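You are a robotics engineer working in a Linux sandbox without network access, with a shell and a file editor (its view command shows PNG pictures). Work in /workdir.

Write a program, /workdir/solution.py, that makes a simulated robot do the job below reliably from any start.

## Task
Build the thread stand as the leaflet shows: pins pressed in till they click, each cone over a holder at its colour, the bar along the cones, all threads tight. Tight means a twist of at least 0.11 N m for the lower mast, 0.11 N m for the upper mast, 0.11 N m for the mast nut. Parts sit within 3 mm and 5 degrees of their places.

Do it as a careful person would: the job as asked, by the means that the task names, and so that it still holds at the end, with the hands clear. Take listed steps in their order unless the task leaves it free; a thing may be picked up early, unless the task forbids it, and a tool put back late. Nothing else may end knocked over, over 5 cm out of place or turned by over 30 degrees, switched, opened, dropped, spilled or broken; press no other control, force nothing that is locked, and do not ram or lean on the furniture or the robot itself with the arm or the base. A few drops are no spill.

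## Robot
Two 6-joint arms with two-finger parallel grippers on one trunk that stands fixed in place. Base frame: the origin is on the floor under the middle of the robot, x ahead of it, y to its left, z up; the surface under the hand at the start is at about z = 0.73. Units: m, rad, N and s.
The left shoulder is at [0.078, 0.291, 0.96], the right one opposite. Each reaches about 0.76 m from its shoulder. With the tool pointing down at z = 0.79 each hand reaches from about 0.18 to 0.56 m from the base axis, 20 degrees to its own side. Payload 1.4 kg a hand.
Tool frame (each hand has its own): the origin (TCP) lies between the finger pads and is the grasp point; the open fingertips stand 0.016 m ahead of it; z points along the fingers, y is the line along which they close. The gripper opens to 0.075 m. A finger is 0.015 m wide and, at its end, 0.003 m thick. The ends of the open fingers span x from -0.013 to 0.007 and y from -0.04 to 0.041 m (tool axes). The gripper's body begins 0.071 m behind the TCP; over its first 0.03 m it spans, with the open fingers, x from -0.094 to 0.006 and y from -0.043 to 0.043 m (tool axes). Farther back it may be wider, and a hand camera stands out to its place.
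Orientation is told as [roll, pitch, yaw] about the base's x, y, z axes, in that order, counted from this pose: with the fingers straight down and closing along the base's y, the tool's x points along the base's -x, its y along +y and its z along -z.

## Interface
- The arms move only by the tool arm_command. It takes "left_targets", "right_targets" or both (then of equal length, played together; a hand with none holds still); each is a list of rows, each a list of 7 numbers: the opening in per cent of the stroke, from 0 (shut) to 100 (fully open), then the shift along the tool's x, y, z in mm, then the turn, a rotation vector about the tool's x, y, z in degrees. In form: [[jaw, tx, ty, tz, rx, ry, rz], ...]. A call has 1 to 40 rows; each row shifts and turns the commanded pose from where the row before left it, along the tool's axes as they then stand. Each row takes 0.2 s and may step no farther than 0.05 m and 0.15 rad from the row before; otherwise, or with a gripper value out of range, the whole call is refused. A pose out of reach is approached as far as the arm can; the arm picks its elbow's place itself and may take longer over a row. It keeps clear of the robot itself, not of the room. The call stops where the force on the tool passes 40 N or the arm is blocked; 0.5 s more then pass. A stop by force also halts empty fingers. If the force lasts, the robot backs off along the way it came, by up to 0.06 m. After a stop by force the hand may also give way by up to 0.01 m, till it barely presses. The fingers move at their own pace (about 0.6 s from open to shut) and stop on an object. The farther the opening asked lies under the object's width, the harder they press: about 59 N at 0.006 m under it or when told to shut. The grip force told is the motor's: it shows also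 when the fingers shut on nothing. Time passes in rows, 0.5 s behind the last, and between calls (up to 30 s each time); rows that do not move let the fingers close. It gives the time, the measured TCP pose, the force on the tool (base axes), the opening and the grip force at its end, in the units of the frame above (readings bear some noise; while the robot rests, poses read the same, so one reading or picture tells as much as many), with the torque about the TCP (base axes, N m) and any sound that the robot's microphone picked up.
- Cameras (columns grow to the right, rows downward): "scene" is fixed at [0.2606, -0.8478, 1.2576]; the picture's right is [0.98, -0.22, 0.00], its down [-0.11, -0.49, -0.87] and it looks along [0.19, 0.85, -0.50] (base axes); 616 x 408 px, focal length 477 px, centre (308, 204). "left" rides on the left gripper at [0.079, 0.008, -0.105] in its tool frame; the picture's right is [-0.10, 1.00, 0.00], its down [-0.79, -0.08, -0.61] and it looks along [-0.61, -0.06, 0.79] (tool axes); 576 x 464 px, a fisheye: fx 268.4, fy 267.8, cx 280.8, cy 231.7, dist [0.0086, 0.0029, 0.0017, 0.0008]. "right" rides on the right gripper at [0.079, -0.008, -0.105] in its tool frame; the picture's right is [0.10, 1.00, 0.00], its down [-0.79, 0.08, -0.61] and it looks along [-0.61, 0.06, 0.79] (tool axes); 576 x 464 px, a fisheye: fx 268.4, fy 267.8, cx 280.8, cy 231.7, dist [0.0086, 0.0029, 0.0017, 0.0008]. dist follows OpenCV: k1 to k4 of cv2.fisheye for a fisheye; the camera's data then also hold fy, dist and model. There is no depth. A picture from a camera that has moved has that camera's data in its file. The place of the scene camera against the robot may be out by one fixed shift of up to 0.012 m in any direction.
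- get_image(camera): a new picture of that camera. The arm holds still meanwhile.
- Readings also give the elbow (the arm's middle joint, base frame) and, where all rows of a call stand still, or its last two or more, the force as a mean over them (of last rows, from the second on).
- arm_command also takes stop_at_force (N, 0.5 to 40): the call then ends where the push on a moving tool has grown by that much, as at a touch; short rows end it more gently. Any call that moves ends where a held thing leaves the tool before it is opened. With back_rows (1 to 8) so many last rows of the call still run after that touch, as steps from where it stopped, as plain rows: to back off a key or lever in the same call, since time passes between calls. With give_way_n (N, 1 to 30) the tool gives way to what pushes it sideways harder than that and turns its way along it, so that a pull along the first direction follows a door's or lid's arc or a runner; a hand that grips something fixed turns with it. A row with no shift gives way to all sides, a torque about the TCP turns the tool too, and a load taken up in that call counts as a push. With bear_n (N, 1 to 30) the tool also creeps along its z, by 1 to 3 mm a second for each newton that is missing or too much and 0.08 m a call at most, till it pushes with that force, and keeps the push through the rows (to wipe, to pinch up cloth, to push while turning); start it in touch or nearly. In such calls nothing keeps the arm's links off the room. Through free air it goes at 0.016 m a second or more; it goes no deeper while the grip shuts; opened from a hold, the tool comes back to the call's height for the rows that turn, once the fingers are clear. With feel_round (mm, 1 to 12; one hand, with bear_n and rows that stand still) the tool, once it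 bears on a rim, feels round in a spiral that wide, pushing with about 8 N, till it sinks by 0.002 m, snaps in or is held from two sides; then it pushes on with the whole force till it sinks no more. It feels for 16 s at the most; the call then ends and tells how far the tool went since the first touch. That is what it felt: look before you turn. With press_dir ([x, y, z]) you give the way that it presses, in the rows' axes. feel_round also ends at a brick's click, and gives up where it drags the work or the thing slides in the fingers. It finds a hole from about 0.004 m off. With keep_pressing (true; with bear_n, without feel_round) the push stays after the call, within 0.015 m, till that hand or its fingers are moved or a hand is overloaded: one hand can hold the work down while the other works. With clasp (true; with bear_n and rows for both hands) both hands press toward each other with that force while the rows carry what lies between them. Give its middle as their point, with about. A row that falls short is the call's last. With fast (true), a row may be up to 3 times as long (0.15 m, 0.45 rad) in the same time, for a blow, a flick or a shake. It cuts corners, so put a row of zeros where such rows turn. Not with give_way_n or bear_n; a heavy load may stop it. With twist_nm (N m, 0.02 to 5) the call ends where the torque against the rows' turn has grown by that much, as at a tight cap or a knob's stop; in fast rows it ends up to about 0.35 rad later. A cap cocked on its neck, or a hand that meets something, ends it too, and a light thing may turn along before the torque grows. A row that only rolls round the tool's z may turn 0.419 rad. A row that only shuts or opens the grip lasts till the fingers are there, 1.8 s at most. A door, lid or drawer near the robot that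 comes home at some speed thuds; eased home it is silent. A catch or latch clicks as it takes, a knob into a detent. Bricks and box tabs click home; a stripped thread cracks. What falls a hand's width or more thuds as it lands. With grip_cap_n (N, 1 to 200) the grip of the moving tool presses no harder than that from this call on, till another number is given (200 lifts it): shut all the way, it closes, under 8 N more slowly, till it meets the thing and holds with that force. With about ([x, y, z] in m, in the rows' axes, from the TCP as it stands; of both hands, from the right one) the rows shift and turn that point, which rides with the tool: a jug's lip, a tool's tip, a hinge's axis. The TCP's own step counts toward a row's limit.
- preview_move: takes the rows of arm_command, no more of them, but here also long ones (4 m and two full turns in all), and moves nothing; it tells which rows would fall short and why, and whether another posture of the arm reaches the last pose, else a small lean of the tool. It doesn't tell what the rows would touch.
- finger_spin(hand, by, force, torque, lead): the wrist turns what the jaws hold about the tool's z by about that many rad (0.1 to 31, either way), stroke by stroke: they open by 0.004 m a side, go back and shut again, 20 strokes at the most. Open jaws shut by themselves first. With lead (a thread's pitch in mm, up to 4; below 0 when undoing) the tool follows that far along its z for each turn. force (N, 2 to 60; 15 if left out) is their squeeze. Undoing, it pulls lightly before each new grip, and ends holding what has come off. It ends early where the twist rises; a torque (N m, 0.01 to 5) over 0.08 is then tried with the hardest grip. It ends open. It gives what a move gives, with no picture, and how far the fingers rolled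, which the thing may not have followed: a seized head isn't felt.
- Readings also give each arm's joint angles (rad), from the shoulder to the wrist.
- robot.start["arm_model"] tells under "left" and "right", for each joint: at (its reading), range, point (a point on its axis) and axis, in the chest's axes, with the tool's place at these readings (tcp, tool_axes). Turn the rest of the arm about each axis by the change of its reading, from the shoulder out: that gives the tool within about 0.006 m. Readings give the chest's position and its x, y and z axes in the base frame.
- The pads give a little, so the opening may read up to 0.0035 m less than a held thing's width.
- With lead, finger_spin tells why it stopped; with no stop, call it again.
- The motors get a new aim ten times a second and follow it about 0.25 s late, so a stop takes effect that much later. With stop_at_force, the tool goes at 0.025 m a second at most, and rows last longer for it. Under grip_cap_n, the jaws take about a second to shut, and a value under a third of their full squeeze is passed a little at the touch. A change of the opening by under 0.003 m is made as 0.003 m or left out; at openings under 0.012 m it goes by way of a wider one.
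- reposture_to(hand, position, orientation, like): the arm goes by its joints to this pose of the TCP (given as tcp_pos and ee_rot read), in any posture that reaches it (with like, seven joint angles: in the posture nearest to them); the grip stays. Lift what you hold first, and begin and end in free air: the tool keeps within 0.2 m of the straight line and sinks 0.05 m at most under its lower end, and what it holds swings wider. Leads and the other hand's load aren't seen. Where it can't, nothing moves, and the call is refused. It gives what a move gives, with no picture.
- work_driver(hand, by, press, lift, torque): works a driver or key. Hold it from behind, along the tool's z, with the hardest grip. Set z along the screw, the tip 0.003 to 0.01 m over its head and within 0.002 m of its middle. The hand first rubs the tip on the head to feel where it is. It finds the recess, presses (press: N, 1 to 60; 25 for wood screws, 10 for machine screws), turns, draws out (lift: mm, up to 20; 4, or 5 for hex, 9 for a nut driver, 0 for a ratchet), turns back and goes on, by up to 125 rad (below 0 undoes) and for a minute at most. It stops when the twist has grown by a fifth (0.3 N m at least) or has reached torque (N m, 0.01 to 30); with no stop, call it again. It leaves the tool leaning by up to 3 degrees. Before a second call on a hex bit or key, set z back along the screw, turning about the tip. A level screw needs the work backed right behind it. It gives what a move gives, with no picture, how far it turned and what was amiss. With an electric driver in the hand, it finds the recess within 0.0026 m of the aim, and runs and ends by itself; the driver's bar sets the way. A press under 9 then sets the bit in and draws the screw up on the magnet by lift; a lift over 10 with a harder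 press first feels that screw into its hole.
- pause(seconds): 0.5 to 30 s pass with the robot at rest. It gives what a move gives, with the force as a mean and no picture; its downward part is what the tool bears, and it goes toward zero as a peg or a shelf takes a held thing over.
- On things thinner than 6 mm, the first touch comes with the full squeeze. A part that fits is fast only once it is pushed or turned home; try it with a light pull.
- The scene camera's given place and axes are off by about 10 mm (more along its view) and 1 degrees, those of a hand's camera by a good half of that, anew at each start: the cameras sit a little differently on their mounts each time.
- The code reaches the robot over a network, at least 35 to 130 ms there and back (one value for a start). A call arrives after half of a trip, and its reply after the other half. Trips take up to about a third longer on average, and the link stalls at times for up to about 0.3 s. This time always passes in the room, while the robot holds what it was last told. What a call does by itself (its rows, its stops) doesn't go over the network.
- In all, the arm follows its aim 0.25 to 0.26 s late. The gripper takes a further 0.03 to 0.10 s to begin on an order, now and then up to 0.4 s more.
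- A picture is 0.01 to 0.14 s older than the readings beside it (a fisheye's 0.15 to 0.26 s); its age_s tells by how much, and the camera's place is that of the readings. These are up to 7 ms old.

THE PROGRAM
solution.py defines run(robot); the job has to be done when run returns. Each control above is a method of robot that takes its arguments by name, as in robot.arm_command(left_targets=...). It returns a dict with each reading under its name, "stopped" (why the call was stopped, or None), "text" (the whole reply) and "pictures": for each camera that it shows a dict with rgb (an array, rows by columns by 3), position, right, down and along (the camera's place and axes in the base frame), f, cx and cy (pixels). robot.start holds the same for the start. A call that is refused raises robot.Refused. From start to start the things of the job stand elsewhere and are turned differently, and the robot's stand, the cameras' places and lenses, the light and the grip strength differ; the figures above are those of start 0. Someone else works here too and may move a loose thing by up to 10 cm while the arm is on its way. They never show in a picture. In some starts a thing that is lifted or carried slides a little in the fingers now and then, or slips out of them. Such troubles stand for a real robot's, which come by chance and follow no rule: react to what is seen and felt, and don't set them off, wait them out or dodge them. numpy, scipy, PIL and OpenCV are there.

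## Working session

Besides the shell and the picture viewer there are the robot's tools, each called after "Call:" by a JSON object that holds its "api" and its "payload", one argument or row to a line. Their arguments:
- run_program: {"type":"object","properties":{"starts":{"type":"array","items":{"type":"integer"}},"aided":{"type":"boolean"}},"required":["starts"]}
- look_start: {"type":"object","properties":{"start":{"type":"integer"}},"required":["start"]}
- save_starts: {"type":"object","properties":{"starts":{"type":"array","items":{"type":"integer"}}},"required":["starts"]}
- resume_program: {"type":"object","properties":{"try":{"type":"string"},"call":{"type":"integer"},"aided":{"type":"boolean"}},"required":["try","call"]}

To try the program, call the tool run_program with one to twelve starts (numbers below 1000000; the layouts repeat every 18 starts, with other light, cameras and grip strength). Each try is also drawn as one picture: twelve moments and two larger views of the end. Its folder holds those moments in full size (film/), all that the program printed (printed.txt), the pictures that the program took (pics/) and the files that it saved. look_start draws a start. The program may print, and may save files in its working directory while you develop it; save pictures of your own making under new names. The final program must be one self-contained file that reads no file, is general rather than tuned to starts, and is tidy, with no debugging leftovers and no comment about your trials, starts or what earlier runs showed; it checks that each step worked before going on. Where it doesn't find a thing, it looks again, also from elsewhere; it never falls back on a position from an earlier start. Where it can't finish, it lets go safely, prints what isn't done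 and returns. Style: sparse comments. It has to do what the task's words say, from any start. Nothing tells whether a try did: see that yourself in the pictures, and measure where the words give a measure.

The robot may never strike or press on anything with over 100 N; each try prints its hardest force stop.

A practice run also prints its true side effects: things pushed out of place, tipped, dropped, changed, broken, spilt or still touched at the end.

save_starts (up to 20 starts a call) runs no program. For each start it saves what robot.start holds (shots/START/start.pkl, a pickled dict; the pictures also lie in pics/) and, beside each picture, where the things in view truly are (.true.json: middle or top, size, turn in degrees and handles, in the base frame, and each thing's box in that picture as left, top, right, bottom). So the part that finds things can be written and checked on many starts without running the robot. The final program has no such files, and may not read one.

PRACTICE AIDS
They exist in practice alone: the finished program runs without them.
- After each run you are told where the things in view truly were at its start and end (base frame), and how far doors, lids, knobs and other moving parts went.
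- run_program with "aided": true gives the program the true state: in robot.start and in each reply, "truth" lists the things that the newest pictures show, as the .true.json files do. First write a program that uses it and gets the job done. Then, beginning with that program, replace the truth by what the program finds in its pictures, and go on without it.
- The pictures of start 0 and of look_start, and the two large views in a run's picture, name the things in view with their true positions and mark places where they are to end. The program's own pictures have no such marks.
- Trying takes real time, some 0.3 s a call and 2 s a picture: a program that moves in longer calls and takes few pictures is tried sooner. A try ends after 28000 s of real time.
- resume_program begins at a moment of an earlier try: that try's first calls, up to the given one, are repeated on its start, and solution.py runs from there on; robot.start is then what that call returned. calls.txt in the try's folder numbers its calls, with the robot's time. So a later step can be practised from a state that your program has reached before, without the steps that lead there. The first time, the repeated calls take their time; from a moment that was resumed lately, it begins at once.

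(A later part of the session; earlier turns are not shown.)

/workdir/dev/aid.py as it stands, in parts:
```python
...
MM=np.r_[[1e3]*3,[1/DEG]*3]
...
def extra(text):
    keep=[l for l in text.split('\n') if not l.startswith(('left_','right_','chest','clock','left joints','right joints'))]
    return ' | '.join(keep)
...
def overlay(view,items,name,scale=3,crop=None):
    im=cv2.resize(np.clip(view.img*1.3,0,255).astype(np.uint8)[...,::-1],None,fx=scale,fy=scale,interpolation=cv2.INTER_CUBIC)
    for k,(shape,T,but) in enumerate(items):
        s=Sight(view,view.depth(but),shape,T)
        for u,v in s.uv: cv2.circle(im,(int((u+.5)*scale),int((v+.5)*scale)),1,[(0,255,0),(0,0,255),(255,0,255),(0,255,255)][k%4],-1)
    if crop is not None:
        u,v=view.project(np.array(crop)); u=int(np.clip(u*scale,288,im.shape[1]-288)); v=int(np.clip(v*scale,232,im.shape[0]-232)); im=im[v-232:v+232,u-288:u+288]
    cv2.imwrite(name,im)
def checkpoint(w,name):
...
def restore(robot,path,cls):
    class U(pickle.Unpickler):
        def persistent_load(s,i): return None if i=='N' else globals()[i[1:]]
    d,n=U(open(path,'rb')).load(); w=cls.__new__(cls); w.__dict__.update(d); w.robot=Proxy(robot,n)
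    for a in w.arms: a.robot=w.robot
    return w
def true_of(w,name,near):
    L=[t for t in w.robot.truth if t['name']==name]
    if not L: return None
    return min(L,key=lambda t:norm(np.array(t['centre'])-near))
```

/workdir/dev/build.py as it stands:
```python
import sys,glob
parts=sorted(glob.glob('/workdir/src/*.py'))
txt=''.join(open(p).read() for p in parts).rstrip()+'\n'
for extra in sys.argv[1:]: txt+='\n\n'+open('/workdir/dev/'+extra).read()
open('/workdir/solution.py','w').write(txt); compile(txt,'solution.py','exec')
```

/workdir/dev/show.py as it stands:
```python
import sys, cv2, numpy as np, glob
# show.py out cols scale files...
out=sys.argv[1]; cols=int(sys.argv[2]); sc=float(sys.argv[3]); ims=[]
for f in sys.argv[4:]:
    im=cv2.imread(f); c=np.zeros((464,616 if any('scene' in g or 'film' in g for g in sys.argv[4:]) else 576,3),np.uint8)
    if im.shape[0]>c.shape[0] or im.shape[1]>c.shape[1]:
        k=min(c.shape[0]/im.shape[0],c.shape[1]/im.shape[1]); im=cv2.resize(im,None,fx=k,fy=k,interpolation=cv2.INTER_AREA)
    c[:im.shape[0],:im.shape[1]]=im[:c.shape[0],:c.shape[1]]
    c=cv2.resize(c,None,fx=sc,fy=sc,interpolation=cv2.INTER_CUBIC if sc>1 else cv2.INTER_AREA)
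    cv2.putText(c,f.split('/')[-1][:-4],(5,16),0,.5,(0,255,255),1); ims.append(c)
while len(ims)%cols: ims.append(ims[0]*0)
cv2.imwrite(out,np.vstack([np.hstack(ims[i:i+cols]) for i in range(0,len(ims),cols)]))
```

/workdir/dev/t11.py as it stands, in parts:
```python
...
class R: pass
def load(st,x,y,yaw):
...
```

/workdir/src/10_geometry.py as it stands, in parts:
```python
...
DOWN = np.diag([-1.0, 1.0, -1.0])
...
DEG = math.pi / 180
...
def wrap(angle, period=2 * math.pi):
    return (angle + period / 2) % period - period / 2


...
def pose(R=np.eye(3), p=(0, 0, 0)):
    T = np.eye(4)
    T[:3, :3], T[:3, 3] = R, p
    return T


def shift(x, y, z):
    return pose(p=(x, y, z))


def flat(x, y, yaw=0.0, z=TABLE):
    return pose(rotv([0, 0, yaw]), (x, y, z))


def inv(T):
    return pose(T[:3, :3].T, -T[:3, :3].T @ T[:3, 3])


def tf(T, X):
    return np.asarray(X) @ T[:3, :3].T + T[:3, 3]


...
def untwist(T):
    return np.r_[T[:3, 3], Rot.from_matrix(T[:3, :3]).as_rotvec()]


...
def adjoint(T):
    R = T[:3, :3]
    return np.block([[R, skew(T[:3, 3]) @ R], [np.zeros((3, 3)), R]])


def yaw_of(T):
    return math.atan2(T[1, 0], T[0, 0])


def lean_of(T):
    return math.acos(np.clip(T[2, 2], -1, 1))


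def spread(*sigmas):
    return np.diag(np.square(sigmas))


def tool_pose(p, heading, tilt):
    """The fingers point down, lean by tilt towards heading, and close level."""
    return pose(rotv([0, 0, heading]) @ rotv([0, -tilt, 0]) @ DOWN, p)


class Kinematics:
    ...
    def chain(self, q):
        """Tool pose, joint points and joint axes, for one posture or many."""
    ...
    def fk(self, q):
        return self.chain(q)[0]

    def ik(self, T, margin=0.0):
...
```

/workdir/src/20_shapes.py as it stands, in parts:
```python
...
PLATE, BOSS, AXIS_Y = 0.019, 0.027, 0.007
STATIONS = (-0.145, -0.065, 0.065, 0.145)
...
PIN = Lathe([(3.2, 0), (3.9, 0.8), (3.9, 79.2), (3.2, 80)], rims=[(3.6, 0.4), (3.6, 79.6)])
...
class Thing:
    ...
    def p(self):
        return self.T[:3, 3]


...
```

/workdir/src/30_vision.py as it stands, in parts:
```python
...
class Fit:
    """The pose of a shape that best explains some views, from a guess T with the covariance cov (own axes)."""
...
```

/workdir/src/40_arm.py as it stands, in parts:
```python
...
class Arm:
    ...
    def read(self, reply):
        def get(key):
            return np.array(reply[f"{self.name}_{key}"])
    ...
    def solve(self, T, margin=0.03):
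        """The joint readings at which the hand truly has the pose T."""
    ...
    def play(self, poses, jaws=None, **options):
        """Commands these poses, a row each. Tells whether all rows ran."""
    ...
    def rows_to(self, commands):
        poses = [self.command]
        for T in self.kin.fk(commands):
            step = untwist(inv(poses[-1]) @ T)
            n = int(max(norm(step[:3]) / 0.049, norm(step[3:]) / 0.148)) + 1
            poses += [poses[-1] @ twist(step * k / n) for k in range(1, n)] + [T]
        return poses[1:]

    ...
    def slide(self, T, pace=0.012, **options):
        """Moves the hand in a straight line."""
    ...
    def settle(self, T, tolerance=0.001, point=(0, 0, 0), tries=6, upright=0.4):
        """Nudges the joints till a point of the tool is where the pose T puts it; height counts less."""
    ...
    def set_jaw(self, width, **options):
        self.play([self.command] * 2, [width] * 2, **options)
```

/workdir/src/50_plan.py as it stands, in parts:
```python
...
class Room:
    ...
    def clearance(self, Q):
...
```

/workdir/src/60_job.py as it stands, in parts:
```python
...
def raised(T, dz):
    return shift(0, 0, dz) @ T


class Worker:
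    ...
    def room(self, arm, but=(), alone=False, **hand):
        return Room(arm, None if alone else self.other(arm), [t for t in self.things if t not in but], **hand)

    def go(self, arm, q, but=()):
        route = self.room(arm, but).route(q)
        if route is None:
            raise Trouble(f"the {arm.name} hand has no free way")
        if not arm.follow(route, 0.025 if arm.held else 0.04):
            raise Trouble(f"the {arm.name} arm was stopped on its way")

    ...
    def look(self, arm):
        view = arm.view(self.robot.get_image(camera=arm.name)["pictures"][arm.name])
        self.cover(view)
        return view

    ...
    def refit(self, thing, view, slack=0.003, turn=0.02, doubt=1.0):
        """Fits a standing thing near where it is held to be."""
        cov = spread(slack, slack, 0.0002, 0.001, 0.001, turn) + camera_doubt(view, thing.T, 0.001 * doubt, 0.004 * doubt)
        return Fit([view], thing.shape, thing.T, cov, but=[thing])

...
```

View /workdir/v/a.png

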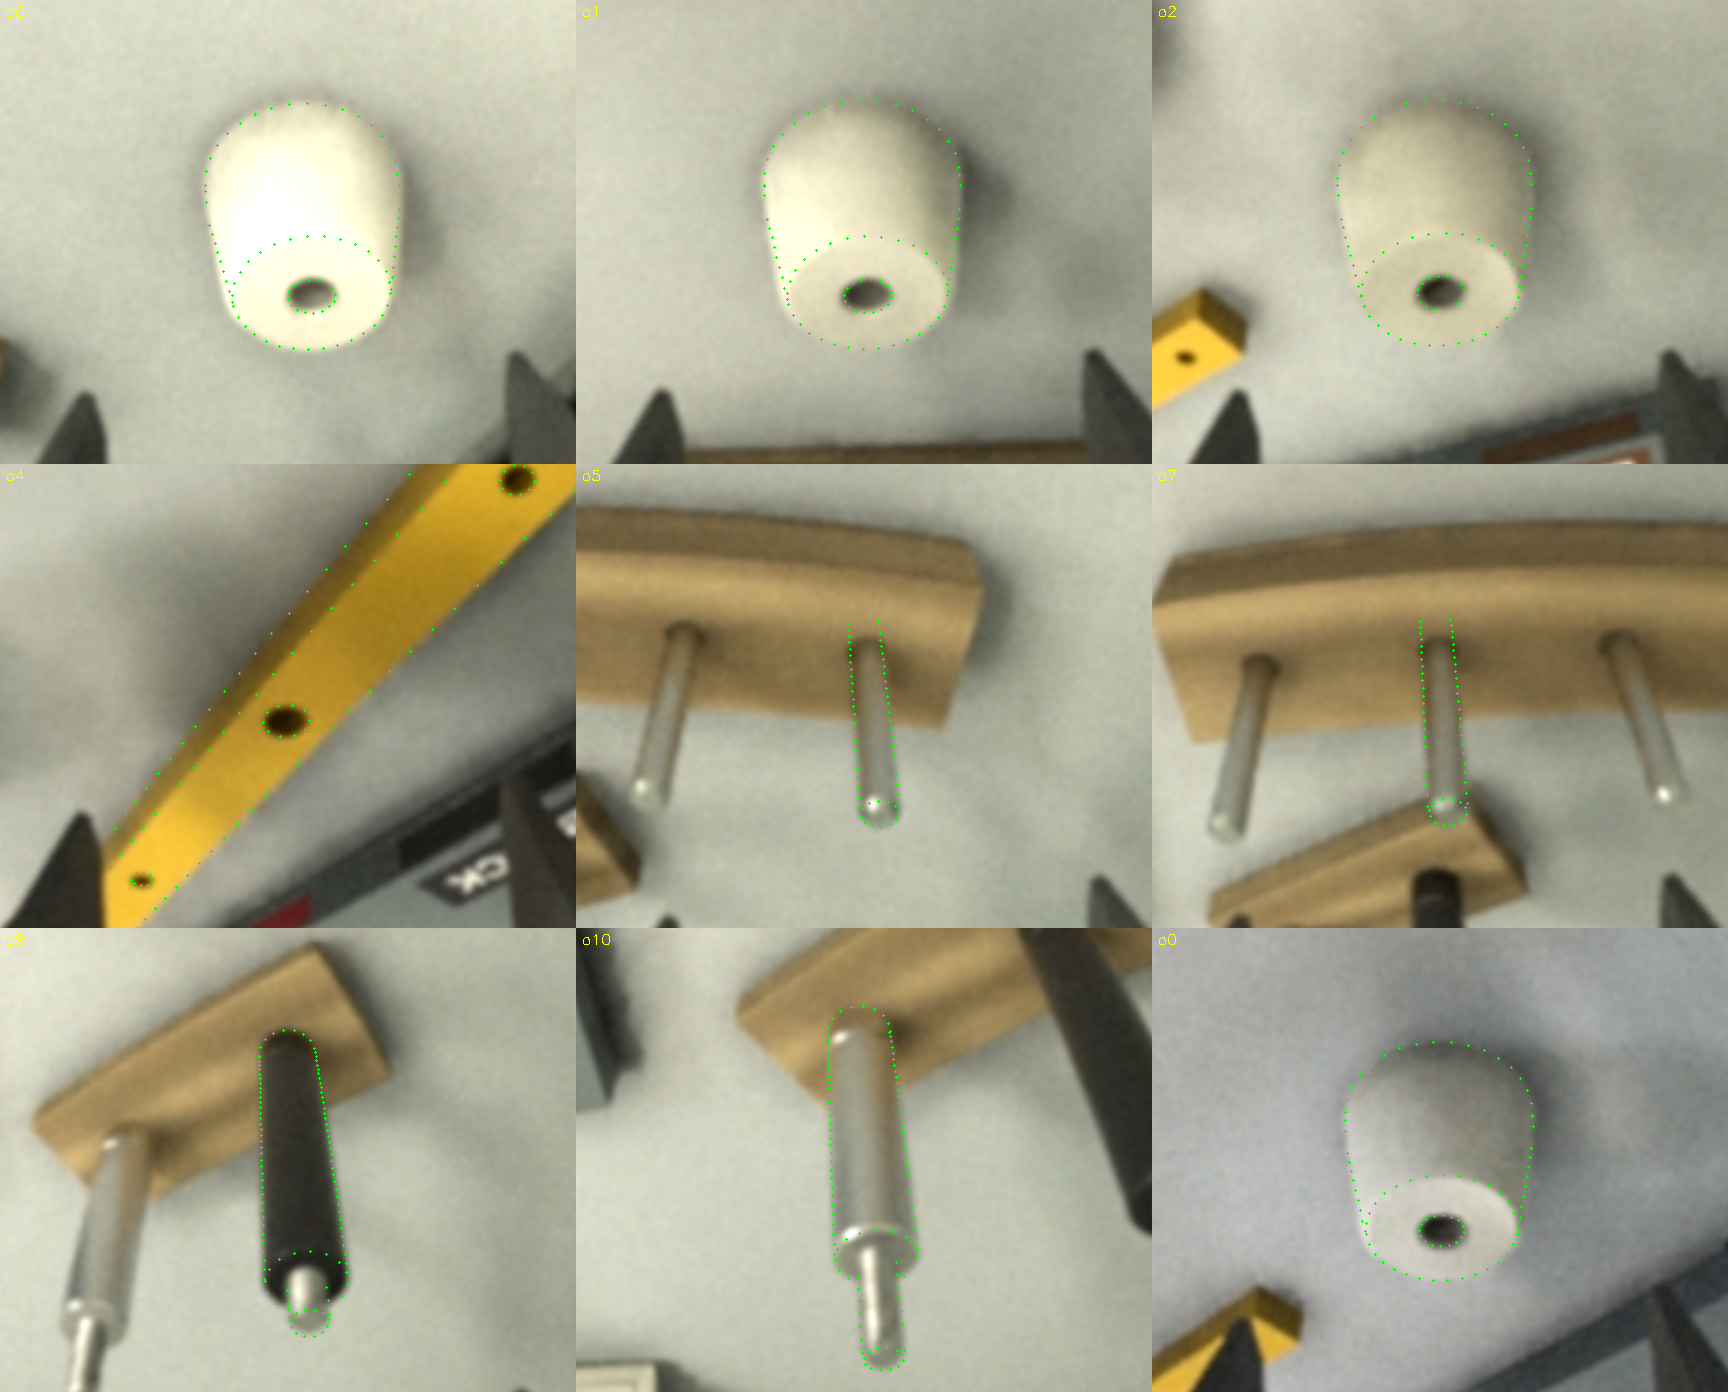

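```bash
cd /workdir; cat >> src/60_job.py <<'E'
class Handler(Worker):
    def headings(self, arm, p, tilt, rise, room, choices=None):
        """The best way to hold the hand at p and over it, with its merit."""
        best, bearing = (-np.inf, None), room.bearing(p)
        for heading in bearing + np.arange(-90, 91, 15) * DEG if choices is None else choices:
            T = tool_pose(p, heading, tilt)
            ends = [arm.solve(raised(T, dz), 0.07) for dz in (0, rise)]
            if ends[0] is None or ends[1] is None:
                continue
            gap = room.clearance(np.linspace(*ends, int(rise / 0.02) + 2)).min()
            merit = min(gap, 0.012) / 0.012 - 0.15 * abs(wrap(heading - bearing)) - max(0.7 - ends[1][2], 0)
            if gap > 0.001 and merit > best[0]:
                best = (merit, T)
        return best

    def close_in(self, arm, thing, T, rise):
        """Brings the open fingers round a standing thing; T is the hand's pose by the thing's place so far."""
        offset = shift(*-thing.p) @ T
        self.go(arm, arm.solve(raised(T, rise)))
        for dz in (rise, 0):
            if dz == 0:
                arm.slide(shift(*thing.p) @ offset)
            view = self.look(arm)
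            fit = self.refit(thing, view)
            print(thing.name, untwist(inv(thing.T) @ fit.T) * MM, fit.score, fit.count)
            thing.T = flat(*fit.T[:2, 3], yaw_of(fit.T), fit.T[2, 3])
        arm.settle(shift(*thing.p) @ offset, 0.0012)


E
cat > dev/e3.py <<'E'
def st(a,tag): print(tag,'#',a.robot.n,a.T[:3,3]*1e3,'F',a.force,'w %.1f %.0f'%(a.width*1e3,a.squeeze),extra(a.text)[:300])
def probe(a):
    T=a.command; Q=[]
    q0=a.kin.ik(T)
    for s in(1,-1):
        a.play(a.rows_to([q0+.03*s,q0+.015*s,q0,q0,q0])); Q.append(a.q)
    print('   probe offset',untwist(inv(T)@a.kin.fk(np.mean(Q,0)))*MM,(Q[0]-Q[1])*1e3)
def run(robot):
    w=restore(robot,'/workdir/runs/009_start12/cal.ck',Handler); a=w.left
    pins=sorted([t for t in w.things if t.shape is PIN],key=lambda t:t.p[1])
    probe(a)
    for k,(pin,hole) in enumerate(zip(pins,(0,1,2,3))):
        goal=tf(w.base.T,(STATIONS[hole],AXIS_Y,.006)); h=.066
        best=None
        for tilt in(.2,.35,.5,.65):
            m1,T1=w.headings(a,pin.p+(0,0,h),tilt,.04,w.room(a,[pin],width=.025))
            m2,T2=w.headings(a,goal+(0,0,h),tilt,.04,w.room(a,[pin],width=.025))
            m=m1+m2-.3*tilt
            if best is None or m>best[0]: best=(m,tilt,T1,T2)
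        m,tilt,T1,T2=best; print('== pin',k,m,tilt)
        a.jaw=.025
        w.close_in(a,pin,T1,.04); st(a,'at')
        before=a.T; a.set_jaw(0); st(a,'shut')
        G=inv(a.T)@pin.T; print('grip',tf(G,(0,0,h))*1e3, untwist(inv(before)@a.T)*MM)
        G=shift(0,-tf(G,(0,0,h))[1],0)@G
        a.held,a.grip=pin,G
        a.slide(raised(a.T,.05)); st(a,'lifted')
        w.go(a,a.solve(raised(T2,.03)))
        for j in range(2):
            v=w.look(a); f=w.refit(w.base,v); print('base',untwist(inv(w.base.T)@f.T)*MM,f.score)
            C=inv(pin.T)@a.T; A=adjoint(C); cov=A@spread(.0015,.0004,.0015,.004,.03,.004)@A.T
            g=Fit([v],PIN,pin.T,cov,but=[pin]); print('in hand',(inv(a.T)@g.T)[:3,3]*1e3-a.grip[:3,3]*1e3,g.score,g.count,'lean',lean_of(g.T)/DEG)
            overlay(v,[(w.base.shape,f.T,[w.base]),(PIN,pin.T,[pin]),(PIN,g.T,[pin])],f'p{k}{j}.png',crop=pin.p)
            top=tf(f.T,(STATIONS[hole],AXIS_Y,PLATE+.005))
            want=pose(T2[:3,:3],top-T2[:3,:3]@a.grip[:3,3])
            if j==0: a.slide(want)
            e=a.settle(want,.0007,a.grip[:3,3]); print('settled',e*1e3,a.robot.n)
        down=a.T[:3,:3].T@DOWN[2]
        if k<2:
            a.play([a.command]*5,bear_n=15,feel_round=5,press_dir=list(map(float,down)))
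        elif k==2:
            a.play([a.command]*15,bear_n=10,press_dir=list(map(float,down)))
        else:
            a.slide(raised(a.T,-.012),pace=.002,learn=False,stop_at_force=6)
        st(a,'pressed'); print('tip',(tf(inv(f.T),(a.T@a.grip)[:3,3])-(STATIONS[hole],AXIS_Y,PLATE))*1e3)
        if k:
            a.play([a.command]*15,bear_n=28,press_dir=list(map(float,down)))
            st(a,'pressed'); print('tip',(tf(inv(f.T),(a.T@a.grip)[:3,3])-(STATIONS[hole],AXIS_Y,PLATE))*1e3)
        a.play([a.command]*3); st(a,'still')
        a.set_jaw(.025); st(a,'open'); a.held=None; pin.T=flat(*goal[:2],0,goal[2]); w.base.shape.filled.add(hole)
        v=w.look(a); overlay(v,[(PIN,pin.T,[pin])],f'p{k}2.png',crop=pin.p); print(true_of(w,'spool pin',goal))
        a.slide(raised(a.T,.06),learn=False); probe(a)
    checkpoint(w,'pins')
E
python3 dev/build.py aid.py e3.py
```

```text
(no output)
```

Call:
{"api": "resume_program", "payload": {
  "try": "009_start12",
  "call": 43,
  "aided": true
}}

```text
start 12: the program ran to its end; ended at 258 s after 114 calls; force stops 1, the hardest at 40 N; side effects: none; picture: runs/010_start12/film.png
truly, at the start (base frame, m): cone stand base middle [0.455, 0.005, 0.749], turned 95.0 degrees; cone holder middle [0.261, 0.479, 0.748], turned 17.0 degrees; brown thread cone middle [0.378, -0.368, 0.785], turned 78.0 degrees; cone holder middle [0.262, 0.305, 0.748], turned 122.0 degrees; blue thread cone middle [0.248, -0.215, 0.785], turned 0.0 degrees; cone holder middle [0.258, 0.226, 0.748], turned 122.0 degrees; black thread cone middle [0.5, -0.25, 0.785], turned 138.0 degrees; cone holder middle [0.302, 0.135, 0.748], turned -122.0 degrees; red thread cone middle [0.338, -0.467, 0.785], turned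 128.0 degrees; thread guide bar middle [0.321, -0.101, 0.736], turned -91.0 degrees; spool pin middle [0.337, 0.437, 0.776], turned 9.0 degrees; spool pin middle [0.344, 0.394, 0.776], turned 9.0 degrees; spool pin middle [0.351, 0.35, 0.776], turned 9.0 degrees; spool pin middle [0.358, 0.307, 0.776], turned 9.0 degrees; lower mast middle [0.489, 0.345, 0.807], turned 20.0 degrees; upper mast middle [0.51, 0.289, 0.804], turned 20.0 degrees
truly, at the end (base frame, m): cone stand base middle [0.455, 0.005, 0.749], turned 95.0 degrees; cone holder middle [0.261, 0.479, 0.748], turned 17.0 degrees; brown thread cone middle [0.378, -0.368, 0.785], turned 78.0 degrees; cone holder middle [0.262, 0.305, 0.748], turned 122.0 degrees; blue thread cone middle [0.248, -0.215, 0.785], turned 0.0 degrees; cone holder middle [0.258, 0.226, 0.748], turned 122.0 degrees; black thread cone middle [0.5, -0.25, 0.785], turned 138.0 degrees; cone holder middle [0.302, 0.135, 0.748], turned -122.0 degrees; red thread cone middle [0.338, -0.467, 0.785], turned 128.0 degrees; thread guide bar middle [0.321, -0.101, 0.736], turned -91.0 degrees; spool pin middle [0.35, 0.428, 0.776], turned 2.0 degrees; spool pin middle [0.474, 0.051, 0.753], turned -120.0 degrees; spool pin middle [0.491, -0.094, 0.789], turned -44.0 degrees; spool pin middle [0.461, -0.14, 0.777], turned -38.0 degrees; lower mast middle [0.489, 0.345, 0.807], turned 20.0 degrees; upper mast middle [0.51, 0.289, 0.804], turned 20.0 degrees
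0.7394516962735754 34 lean 0.4388144802275133
settled 0.6925161952775644 112
base [ 0.21 -0.87  0.26 -0.   -0.04 -0.02] 0.6639798272611712
in hand [ 0.08 -0.04 -0.28] 0.7361178114015764 35 lean 0.6313859992090242
settled 0.49975740891139125 113
pressed # 114 [444.38  70.31 811.72] F [ 1.9 -0.9 10.2] w 6.7 53 stops so far: 1, the hardest at 40 N
tip [-2.19 -3.53 -2.63]
pressed # 115 [485.17  45.89 766.34] F [ 3.3 -1.3  6.9] w 7.0 53 stops so far: 1, the hardest at 40 N
tip [-36.78 -51.43 -46.68]
still # 116 [485.17  45.79 766.14] F [ 2.3 -1.4  8. ] w 6.7 54 stops so far: 1, the hardest at 40 N
open # 117 [480.33  48.4  762.12] F [ 2.7 -0.6  8. ] w 24.8 0 stops so far: 1, the hardest at 40 N
{'name': 'spool pin', 'centre': [0.474, 0.051, 0.753], 'size': [0.008, 0.008, 0.08], 'yaw': -120.0, 'tilt': 90, 'foot_top_z': [0.748, 0.758]}
   probe offset [53.83  2.17 23.24 -0.48 11.83 -0.41] [10.4  17.91 24.17  8.7   9.2  18.32]
== pin 3 1.94 0.2
spool pin [ 1.11  2.11  0.17  0.02 -0.03  0.02] 0.7935711341990976 58
spool pin [-0.31  0.1  -0.01 -0.01  0.    0.  ] 0.5576053210990991 26
at # 131 [332.53 453.37 812.86] F [-5.1 -2.   0.8] w 24.8 0 stops so far: 1, the hardest at 40 N
shut # 132 [334.82 454.65 813.15] F [-4.5 -1.1  0.2] w 0.0 41 stops so far: 1, the hardest at 40 N
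grip [  4.83 -13.26   9.75] [-2.63  0.19 -0.1  -0.06 -0.05 -0.  ]
lifted # 133 [337.63 459.38 881.29] F [-0.8  0.2 -2.7] w 0.0 42 stops so far: 1, the hardest at 40 N
base [-0.93 -1.05  0.35  0.05  0.08  0.05] 0.6356639138121016
in hand [ 0.07 -0.05 -0.05] 0.05869782689728914 27 lean 12.154357867108187
settled 4.066375271299275 142
base [ 0.02 -1.43 -0.22 -0.03 -0.13 -0.06] 0.6362098722403216
in hand [-0.17 -0.06 -0.06] 0.0578937316962192 42 lean 8.113081739596938
settled 2.7854893675697743 149
pressed # 150 [416.57 163.08 791.62] F [0.1 0.1 2.2] w 0.0 41 stops so far: 1, the hardest at 40 N
tip [  8.43  20.34 -33.44]
pressed # 151 [414.52 162.89 760.83] F [-6.1  3.6 26.5] w 0.0 41 stops so far: 1, the hardest at 40 N
tip [  8.47  22.5  -64.24]
still # 152 [414.52 162.89 760.83] F [-5.8  3.5 26.5] w 0.0 41 stops so far: 1, the hardest at 40 N
open # 153 [412.13 155.18 761.17] F [-5.4  0.8 26.3] w 24.8 0 stops so far: 1, the hardest at 40 N
{'name': 'spool pin', 'centre': [0.474, 0.051, 0.753], 'size': [0.008, 0.008, 0.08], 'yaw': -120.0, 'tilt': 90, 'foot_top_z': [0.748, 0.758]}
   probe offset [24.25  3.79 45.84  0.13  0.98 -0.01] [ 9.9  30.22 14.79 11.71 16.55 10.28]
checkpoint pins call 157
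```

```bash
cd /workdir; head -62 runs/010_start12/printed.txt | cut -c1-420; python3 dev/show.py v/a.png 3 1 runs/010_start12/p[012][012].png
```

```text
   probe offset [ 0.92  0.25  0.55  0.06  0.27 -0.02] [17.24 20.62 23.62 12.78 13.25 20.36]
== pin 0 1.805 0.65
spool pin [ 2.82 -0.09  1.07 -0.03 -0.11  0.01] 0.631438890320558 58
spool pin [-1.09  0.46 -0.37  0.01  0.04  0.  ] 0.607004669668376 54
at # 50 [358.39 309.26 801.89] F [-0.4  0.9  0. ] w 25.2 0 
shut # 51 [358.39 309.55 801.9 ] F [-1.5  0.7 -0.3] w 6.7 54 
grip [-0.67  0.34 -0.5 ] [-0.01  0.29 -0.   -0.09  0.    0.03]
lifted # 52 [358.31 309.59 851.1 ] F [-1.1  0.2 -2.8] w 6.7 55 
base [ 0.24  0.36  0.37 -0.03  0.    0.04] 0.6425778618334123
in hand [ 0.34 -0.01 -0.63] 0.6791274491252652 39 lean 0.41319788116827555
settled 0.6860904263251624 55
base [ 1.38  0.6  -1.02  0.04 -0.12  0.01] 0.6091956247985294
in hand [ 0.34  0.05 -0.02] 0.6535359061458106 39 lean 0.2101161486974968
settled 0.8143728061136163 62
# 63 stopped in row 5 (left hand): it sank and bears again, or is held from two sides; the commanded pose is now the measured one | the left tool went since the first touch: [-0.0018, -0.0003, -0.0122] | heard: snap | stopped in row 5 (left hand): it sank and bears again, or is held from two sides; the commanded pose is now the measured one [0.838, 0.925, 0.0, 1.346, 0.082, 1.585, 0.028] [-0.417, -0.002, 0.0, 1.607, 
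pressed # 63 [ 459.12 -139.7   801.54] F [0.8 0.6 1.9] w 6.7 54 the left tool went since the first touch: [-0.0018, -0.0003, -0.0122] | heard: snap | stopped in row 5 (left hand): it sank and bears again, or is held from two sides; the commanded pose is now the measured one
tip [ -8.88  -6.62 -10.73]
still # 64 [ 458.85 -139.94  801.74] F [-1.3  1.1  0.4] w 6.7 54 
open # 65 [ 459.31 -139.9   801.74] F [ 2.3 -3.1  0.7] w 24.8 0 
{'name': 'spool pin', 'centre': [0.461, -0.14, 0.777], 'size': [0.008, 0.008, 0.08], 'yaw': -38.0, 'tilt': 1, 'foot_top_z': [0.737, 0.817]}
   probe offset [ 6.97 -0.27  4.11  0.24  0.87 -0.13] [12.58 19.56  8.93 19.71  9.69  7.47]
== pin 1 1.895 0.35
spool pin [-1.    1.98 -0.15 -0.    0.02  0.02] 0.6290541120056347 60
spool pin [ 1.08 -0.68  0.47 -0.   -0.05 -0.01] 0.6229936876740352 59
at # 76 [349.79 353.76 802.21] F [ 1.2 -0.3 -1.9] w 24.8 0 
shut # 77 [350.09 352.79 802.28] F [ 1.3 -0.3 -0.3] w 6.7 54 
grip [ 0.1   0.81 -0.09] [-0.15 -1.01 -0.02  0.37 -0.    0.22]
lifted # 78 [350.8  353.1  850.75] F [-0.2  0.7 -3. ] w 6.7 54 
base [ 0.21 -0.7   0.33  0.   -0.    0.06] 0.7318341026193322
in hand [-1.73 -0.13  0.23] 0.5631281679293885 38 lean 0.35613295047266613
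settled 4.045484094433851 87
base [-0.41 -0.48  0.23  0.03  0.06 -0.16] 0.6878983999783282
in hand [ 0.04 -0.02  0.11] 0.5115727500835634 39 lean 0.30254847227207327
settled 0.6200025555397536 92
pressed # 93 [468.34 -72.25 812.66] F [ 4.4 -2.7  8.8] w 6.7 54 the left tool went since the first touch: [0.0116, -0.0107, -0.0001]
tip [-18.17 -17.48  -2.45]
pressed # 94 [487.38 -90.7  808.11] F [-5.2  5.6 20.9] w 6.7 54 
tip [-43.34 -39.8   -6.13]
still # 95 [487.97 -91.39 808.  ] F [-5.7  5.6 20.5] w 6.7 55 
# 96 stopped in row 1 (left hand): the force on the tool passed its limit at 40 N (the readings are from after the stop); the commanded pose is now the measured one | stops so far: 1, the hardest at 40 N | stopped in row 1 (left hand): the force on the tool passed its limit at 40 N (the readings are from after the stop); the commanded pose is now the measured one [0.733, 1.115, 0.0, 1.0, 0.536, 1.545, 0.024] [-0.417,
open # 96 [480.38 -84.97 764.18] F [0.  1.4 1.2] w 24.4 0 stops so far: 1, the hardest at 40 N | stopped in row 1 (left hand): the force on the tool passed its limit at 40 N (the readings are from after the stop); the commanded pose is now the measured one
{'name': 'spool pin', 'centre': [0.491, -0.095, 0.789], 'size': [0.008, 0.008, 0.08], 'yaw': -44.0, 'tilt': 1, 'foot_top_z': [0.749, 0.829]}
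   probe offset [ 7.   -0.18  7.43  0.07  1.   -0.03] [10.66 11.29 18.54 10.84  4.63 10.77]
== pin 2 1.94 0.2
spool pin [ 0.59  1.32  0.19 -0.02 -0.02  0.01] 0.7596030550360354 59
spool pin [ 0.9   0.09  0.27  0.   -0.03  0.  ] 0.7371122360012792 58
at # 105 [343.24 398.   801.51] F [-0.7 -0.7 -0.9] w 24.4 0 stops so far: 1, the hardest at 40 N
shut # 106 [343.24 398.1  801.51] F [-1.3 -1.   0.5] w 6.7 54 stops so far: 1, the hardest at 40 N
grip [-1.03 -0.52 -0.76] [-0.03  0.09  0.01  0.    0.   -0.  ]
lifted # 107 [344.07 398.8  854.92] F [-0.2 -0.6 -2.8] w 6.7 54 stops so far: 1, the hardest at 40 N
base [-0.22 -0.57 -0.2   0.06 -0.05 -0.15] 0.6917988275058533
in hand [-0.26 -0.17 -0.27] 0.7394516962735754 34 lean 0.4388144802275133
settled 0.6925161952775644 112
base [ 0.21 -0.87  0.26 -0.   -0.04 -0.02] 0.6639798272611712
in hand [ 0.08 -0.04 -0.28] 0.7361178114015764 35 lean 0.6313859992090242
settled 0.49975740891139125 113
pressed # 114 [444.38  70.31 811.72] F [ 1.9 -0.9 10.2] w 6.7 53 stops so far: 1, the hardest at 40 N
tip [-2.19 -3.53 -2.63]
pressed # 115 [485.17  45.89 766.34] F [ 3.3 -1.3  6.9] w 7.0 53 stops so far: 1, the hardest at 40 N
tip [-36.78 -51.43 -46.68]
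still # 116 [485.17  45.79 766.14] F [ 2.3 -1.4  8. ] w 6.7 54 stops so far: 1, the hardest at 40 N
open # 117 [480.33  48.4  762.12] F [ 2.7 -0.6  8. ] w 24.8 0 stops so far: 1, the hardest at 40 N
```

View /workdir/v/a.png

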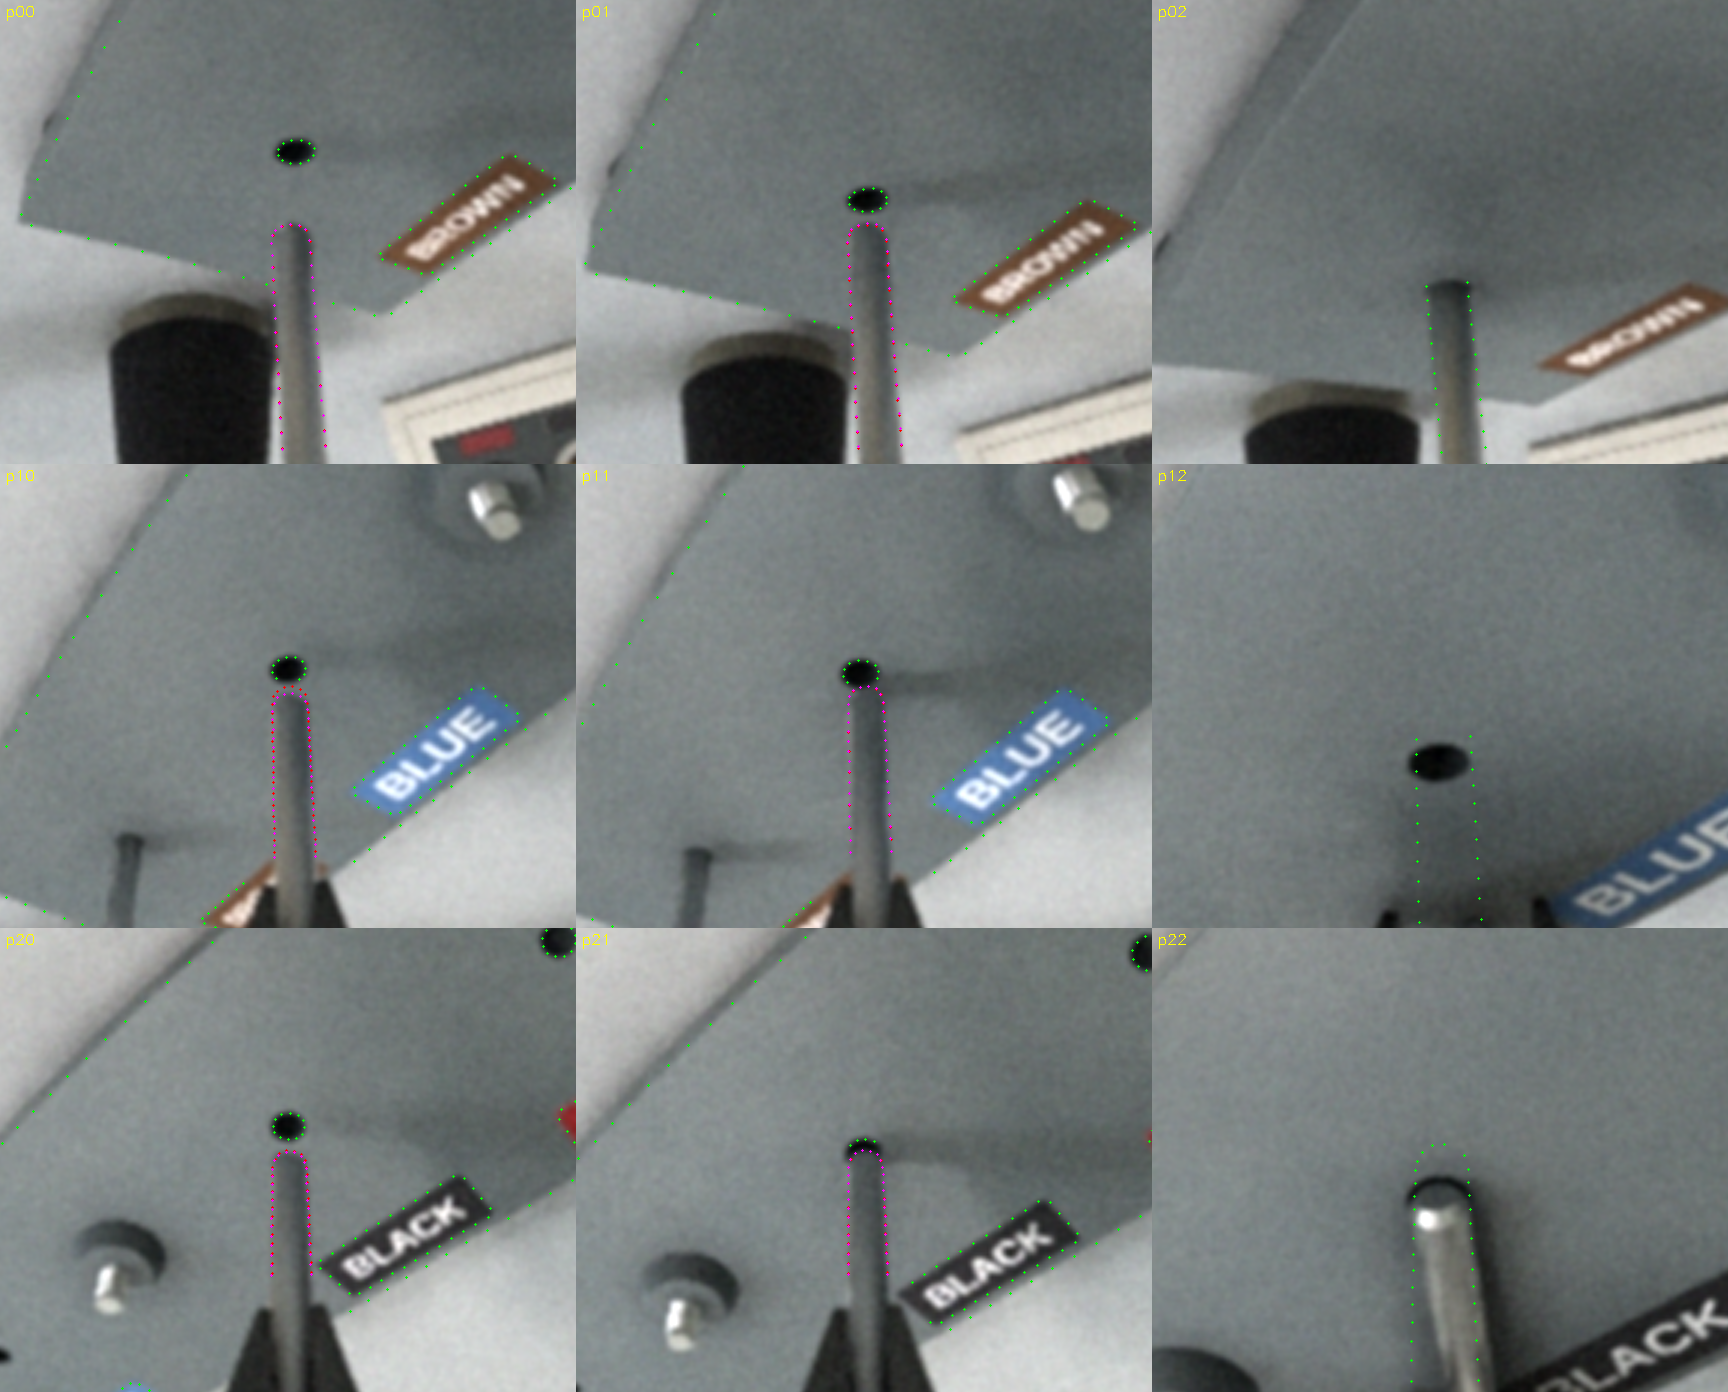

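```bash
cd /workdir; cat dev/exp3.py; ls runs/005_start12; cat dev/t9.py | head -40
```

```text
def run(robot):
    s=robot.start; out=[]
    K={n:Kin(s['arm_model'][n],np.array(s['chest position'])) for n in('left','right')}
    C={n:pose(rpy(s[n+'_ee_rot']),s[n+'_tcp_pos']) for n in K}
    def go(n,T,still=0,step=.04,jaw=100,tag=None,**kw):
        d=untwist(inv(C[n])@T); m=int(max(1,np.ceil(norm(d[:3])/step),np.ceil(norm(d[3:])/.13)))
        rows=[[jaw]+list(rotv(d[3:]*k/m).T@d[:3]/m*1000)+list(np.degrees(d[3:]/m)) for k in range(m)]+[[jaw,0,0,0,0,0,0]]*still
        r=robot.arm_command(**{n+'_targets':[[float(x) for x in r] for r in rows]},**kw); C[n]=T
        if 'reach' in r['text']: print('short',tag)
        out.append(dict(n=n,cmd=T,r=r,tag=tag)); return r
    def at(n,p,tilt=0,yaw=0):
        a=np.arctan2(p[1]-K[n].foot[1],p[0]-K[n].foot[0])
        return pose(rotv([0,0,a])@rotv([0,-np.radians(tilt),0])@rpy([0,0,np.radians(yaw)]),p)
    go('right',at('right',[.25,-.4,.98],10))
    for pi,T in enumerate([at('left',[.42,.05,.9],10),at('left',[.3,.25,.9],0)]):
        go('left',T,2); q0=K['left'].ik(T)
        for j in range(6):
            for k,a in enumerate([.06,.05,.04,.03,.02,.01,0,-.01,-.02,-.025,-.03,-.033,-.036,-.04,0,.02,0]):
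                q=q0.copy(); q[j]+=a; go('left',K['left'].fk(q),2,tag=(pi,j,k))
    go('left',at('left',[.35,.08,.93],0,0),2)
    for p,t,y in [([.33,-.12,.90],0,70),([.40,-.1,.88],20,40)]:
        T=pose(rotv([0,0,np.radians(y)])@rotv([0,-np.radians(t+25),0])@R0,p); go('right',T,2); d=robot.get_image(camera='right'); d['arm']='right'; d['state']=out[-1]['r']; LOG.append(d)
    robot.get_image(camera='scene')
    pickle.dump((dict(s),out,LOG),open('log.pkl','wb'))
calls.txt
film
film.png
log.pkl
pics
printed.txt
solution.py
import sys; sys.path.insert(0,'/workdir/dev')
from vis import *
A={'left':[], 'right':[]}; O={'left':[], 'right':[]}
for s in range(18):
    d=pickle.load(open(f'/workdir/shots/{s}/start.pkl','rb'))
    for n in A:
        if d[n+'_grip_width']<.074: continue
        v=View(d['pictures'][n]); M=inv(pose(rpy(d[n+'_ee_rot']),d[n+'_tcp_pos']))@v.T
        T=inv(M)@pose(np.array([[0,1,0],[0,0,1],[1,0,0]]).T,[0.004,0,0])
        im=v.ortho(T,np.arange(-.09,.09,.0002),np.arange(.03,-.09,-.0002)); O[n].append(im)
        g=im.max(-1).astype(float); tips=[]
        for x0 in (255,645):
            w=g[10:220,x0-70:x0+70]; thr=(np.percentile(w,70)+np.percentile(w,3))/2
            m=cv2.morphologyEx((w<thr).astype(np.uint8),cv2.MORPH_OPEN,np.ones((5,5))); k,lab=cv2.connectedComponents(m); l=np.bincount(np.r_[0,lab[-1][lab[-1]>0]]).argmax()
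            ys,xs=np.nonzero(lab==l); y=ys.min(); tips+=[(xs[ys<y+8].mean()+x0-70)*.2-90,30-(y+10)*.2]
        A[n].append(tips)
for n in A:
    a=np.array(A[n]); print(a.round(0).astype(int).T); print(n,np.median(a,0),'sep',np.median(a[:,2]-a[:,0]),'sd',(a[:,2]-a[:,0]).std(),a.std(0))
ims=[]
for n in A:
    a=np.array(A[n]); med=np.median(a,0); L=[]
    for im,t in zip(O[n],a):
        P=lambda t:np.c_[(t[::2]+90)*5,(30-t[1::2])*5]
        s,e=P(t)@[1,1j],P(med)@[1,1j]; k=(e[1]-e[0])/(s[1]-s[0]); b=e[0]-k*s[0]
        L.append(cv2.warpAffine(im,np.array([[k.real,-k.imag,b.real],[k.imag,k.real,b.imag]]),(900,600)))
    im=(255*(np.median(L,0)/255)**.6).astype(np.uint8)[:,:,::-1].copy()
    for y in range(-80,90,10):
        for z in range(-80,30,10): cv2.circle(im,((y+90)*5,(30-z)*5),1 if y and z else 2,(0,0,255),-1)
    ims.append(im)
cv2.imwrite('/workdir/v/a.png',np.hstack(ims))
```

```bash
cd /workdir; cat > dev/t15.py <<'E'
from t11 import *
for st in(12,3):
    s,out,_=pickle.load(open(f'/workdir/runs/005_start{st}/log.pkl','rb')); r=R(); r.start=s; a=Arm(r,'left')
    E=[];TAU=[];tags=[]
    for o in out:
        if o['n']!='left' or o['tag'] is None: continue
        a.read(o['r']); T,P,A=a.kin.chain(a.q); F=np.array(o['r'].get('left_mean force',a.force))
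        tau=-(np.cross(A,T[:3,3]-P)@F+A@a.moment); E.append(a.kin.ik(o['cmd'])-a.q); TAU.append(tau); tags.append(o['tag'])
    E=np.array(E);TAU=np.array(TAU);tags=np.array(tags)
    for pi in(0,1):
      for j in range(6):
        m=tags[:,0]==pi; k,b=np.polyfit(E[m,j],TAU[m,j],1); print(st,pi,j,'kp %.1f b %.2f res %.3f'%(k,b,np.std(TAU[m,j]-k*E[m,j]-b)),(E[m&(tags[:,1]==j),j]*1e3).round().astype(int))
E
cd dev; python3 t15.py
```

```text
12 0 0 kp 40.6 b -0.03 res 0.111 [ 4 -1 -5 -5 -5 -6 -5 -6 -7 -8 -7 -8 -7 -6  5  3 -8]
12 0 1 kp 6.7 b -0.20 res 0.583 [ 14   5  -5 -16 -21 -21 -26 -23 -26 -22 -21 -23 -19 -22  17   8 -11]
12 0 2 kp 91.7 b -0.33 res 0.981 [17  7 -1 -6 -6 -4 -4 -7  2 -6 10  7  7  3 10 11  5]
12 0 3 kp 26.4 b 0.12 res 0.838 [  4  -7  -9 -20 -13  -9 -16 -17 -14  -9  -9 -12 -10 -14   1   8  -9]
12 0 4 kp 6.6 b 0.04 res 0.056 [  6  -3  -9  -7  -4  -7  -3  -8  -8  -9 -11 -14  -5  -9   5   8  -5]
12 0 5 kp 3.7 b -0.03 res 0.030 [  8  -2  -8  -6  -7  -7  -7  -8  -8 -13  -9 -10  -4  -7   8   4  -7]
12 1 0 kp 29.4 b 0.05 res 0.100 [ 1 -4 -7 -6 -6 -9 -8 -6 -7 -6 -6 -9 -6 -7  4  4 -6]
12 1 1 kp 19.4 b -0.03 res 0.244 [ 11   3  -7 -12 -12 -14 -15 -14 -14 -12 -15 -10 -13 -10   7   5 -10]
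12 1 2 kp 86.6 b -0.11 res 0.584 [  9  -1 -10  -8  -3  -8  -4   0  -6  -7  -2   0   0   0  18  13  -7]
12 1 3 kp 18.7 b 0.28 res 0.400 [  0  -9 -10 -10 -10  -7 -17 -11  -8 -14 -16 -12  -9 -13  -2  -7 -18]
12 1 4 kp 13.0 b 0.07 res 0.082 [  4  -4  -5  -5  -6  -7  -9 -10 -11  -8 -13  -7 -10  -5   6   7  -5]
12 1 5 kp 3.7 b -0.02 res 0.037 [  7  -3  -8  -8  -8  -6  -4  -9  -9 -14 -11 -14 -17 -11   7   2 -12]
3 0 0 kp 36.4 b -0.05 res 0.115 [ 4 -2 -3 -4 -3 -1 -2 -3 -2 -3 -4 -3 -3 -3  8  6 -2]
3 0 1 kp 11.1 b -0.18 res 0.525 [ 11   2  -8 -18 -22 -22 -21 -23 -24 -27 -24 -18 -21 -21  19   9 -11]
3 0 2 kp 102.9 b -0.40 res 0.930 [ 9  4  0  2  7 -1 -4 -2 -6  1 -2  0  2  0 11 12 -3]
3 0 3 kp 3.4 b -0.03 res 0.777 [  4  -4 -10  -6 -14 -10  -9  -8 -19  -9 -11 -14 -10 -10   5   5  -8]
3 0 4 kp 5.6 b 0.03 res 0.056 [  9  -1  -7 -10 -10 -12  -7  -7  -8 -13  -9 -12  -4  -8   7  10  -7]
3 0 5 kp 2.7 b -0.01 res 0.030 [  6  -4  -5  -5 -13 -10  -9  -8  -6 -11  -5  -8 -11 -15   1   3  -7]
3 1 0 kp 25.0 b -0.00 res 0.093 [  4  -3  -6  -7  -7  -7  -7  -9  -7  -6  -6  -9  -8  -8   2   2 -10]
3 1 1 kp 2.2 b -0.08 res 0.259 [ 11   1  -8 -17 -16 -13 -14 -10 -11 -16  -9 -13 -16 -13  10   5 -15]
3 1 2 kp 116.3 b -0.32 res 0.475 [ 8 -2  0 -5 -7 -4 -7 -7 -9 -3 -3 -6 -6 -3 14 11 -5]
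3 1 3 kp 37.9 b 0.38 res 0.357 [  3  -6 -13 -13 -14 -14 -15 -15 -14 -12 -17 -20 -10 -14   3   1 -12]
3 1 4 kp 8.4 b 0.07 res 0.076 [  7  -3  -5 -13 -12  -7  -7 -12 -10 -13  -8 -11 -10 -14   5   8  -7]
3 1 5 kp 2.7 b -0.02 res 0.035 [  4  -6  -9  -9  -7 -11 -10  -9  -9 -10  -8 -10 -10 -10   2   2  -7]
```

```bash
cd /workdir; cat > dev/t15.py <<'E'
from t11 import *
for st in(12,3):
    s,out,_=pickle.load(open(f'/workdir/runs/005_start{st}/log.pkl','rb')); r=R(); r.start=s; a=Arm(r,'left')
    E=[];W=[];tags=[];JJ=[]
    for o in out:
        if o['n']!='left' or o['tag'] is None: continue
        a.read(o['r']); T,P,A=a.kin.chain(a.q); F=np.array(o['r'].get('left_mean force',a.force))
        J=np.hstack([np.cross(A,T[:3,3]-P),A]); JJ.append(J); W.append(np.r_[F,a.moment]); E.append(a.kin.ik(o['cmd'])-a.q); tags.append(o['tag'])
    E=np.array(E);W=np.array(W);tags=np.array(tags);JJ=np.array(JJ)
    for pi in(0,1):
        m=tags[:,0]==pi
        X=np.c_[E[m],np.ones(m.sum())]; C=np.linalg.lstsq(X,W[m],rcond=None)[0]; print(st,pi,'res',(W[m]-X@C).std(0),'sd',W[m].std(0))
        print(C.T); J=JJ[m].mean(0); print('Jinv'); print(-np.linalg.inv(J)*[80,80,80,10,10,10]); print('pos only'); print(-np.linalg.pinv(J[:,:3])*[80,80,80,10,10,10])
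    break
E
cd dev; python3 t15.py
```

```text
12 0 res [2.06 1.45 0.68 0.02 0.03 0.02] sd [2.93 1.97 1.05 0.03 0.04 0.03]
[[  80.15  -31.51  334.61  267.45 -143.17 -183.73    0.24]
 [  65.53   25.18 -222.76 -171.84   90.59  127.6    -0.21]
 [  29.37   84.56  156.79   73.41  -49.8   -83.41   -0.02]
 [   1.03    0.     -0.47   -2.89   -3.84   -0.39    0.  ]
 [  -0.92    1.49    0.96   -3.61    2.1    -3.63   -0.01]
 [  -0.69   -0.39   -0.92   -2.      0.63   -4.66    0.  ]]
Jinv
[[ 101.11 -303.37  507.98  -25.55    2.07   12.47]
 [ 144.81  211.94 -354.91   17.91    2.96   17.86]
 [   0.     30.28  267.56  -37.23    0.      0.  ]
 [ -24.79  -51.82   85.93   -9.99   -8.6    -1.72]
 [  17.31  -74.18  123.22  -14.33    6.      1.2 ]
 [   2.86   -0.18    0.31   -0.04   -1.58   -9.52]]
pos only
[[ 90.8  -65.25 112.64  20.42  -4.31   1.14]
 [130.01  45.42 -78.53 -14.23  -6.19   1.64]
 [ -0.06 172.58  31.32  -9.76  -0.02   0.  ]]
12 1 res [1.45 0.45 0.44 0.02 0.03 0.02] sd [1.79 0.57 0.83 0.03 0.03 0.03]
[[  85.6  -111.16  189.64  105.96 -149.84   -5.93    0.05]
 [ 105.19   22.98  -54.5   -33.61   -5.91  -21.7    -0.04]
 [ -10.45  109.7   121.39   39.16  -37.87   12.87   -0.26]
 [   1.61   -0.45   -0.41   -1.32   -6.56   -0.58   -0.01]
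 [  -1.11    1.55   -0.55   -3.43   -1.43    0.25   -0.01]
 [   0.76   -0.48   -0.15   -0.36    0.93   -4.72    0.01]]
Jinv
[[  57.41 -286.37  325.03   -4.81   -0.07    7.18]
 [ 270.39   61.01  -69.25    1.13   -0.35   33.81]
 [   0.    102.38  219.83  -40.28   -0.      0.  ]
 [ -44.83  -15.65   14.37   -1.93   -9.73   -5.71]
 [   9.52  -73.3    67.96   -9.11    2.07    1.21]
 [  12.62   -0.17    0.2    -0.03    0.09   -8.42]]
pos only
[[ 45.54 -66.56 121.29  22.5   -3.88   1.02]
 [214.38  13.82 -25.68  -4.73 -18.28   4.83]
 [ -0.21 250.48  82.58 -21.87  -0.04   0.01]]
```

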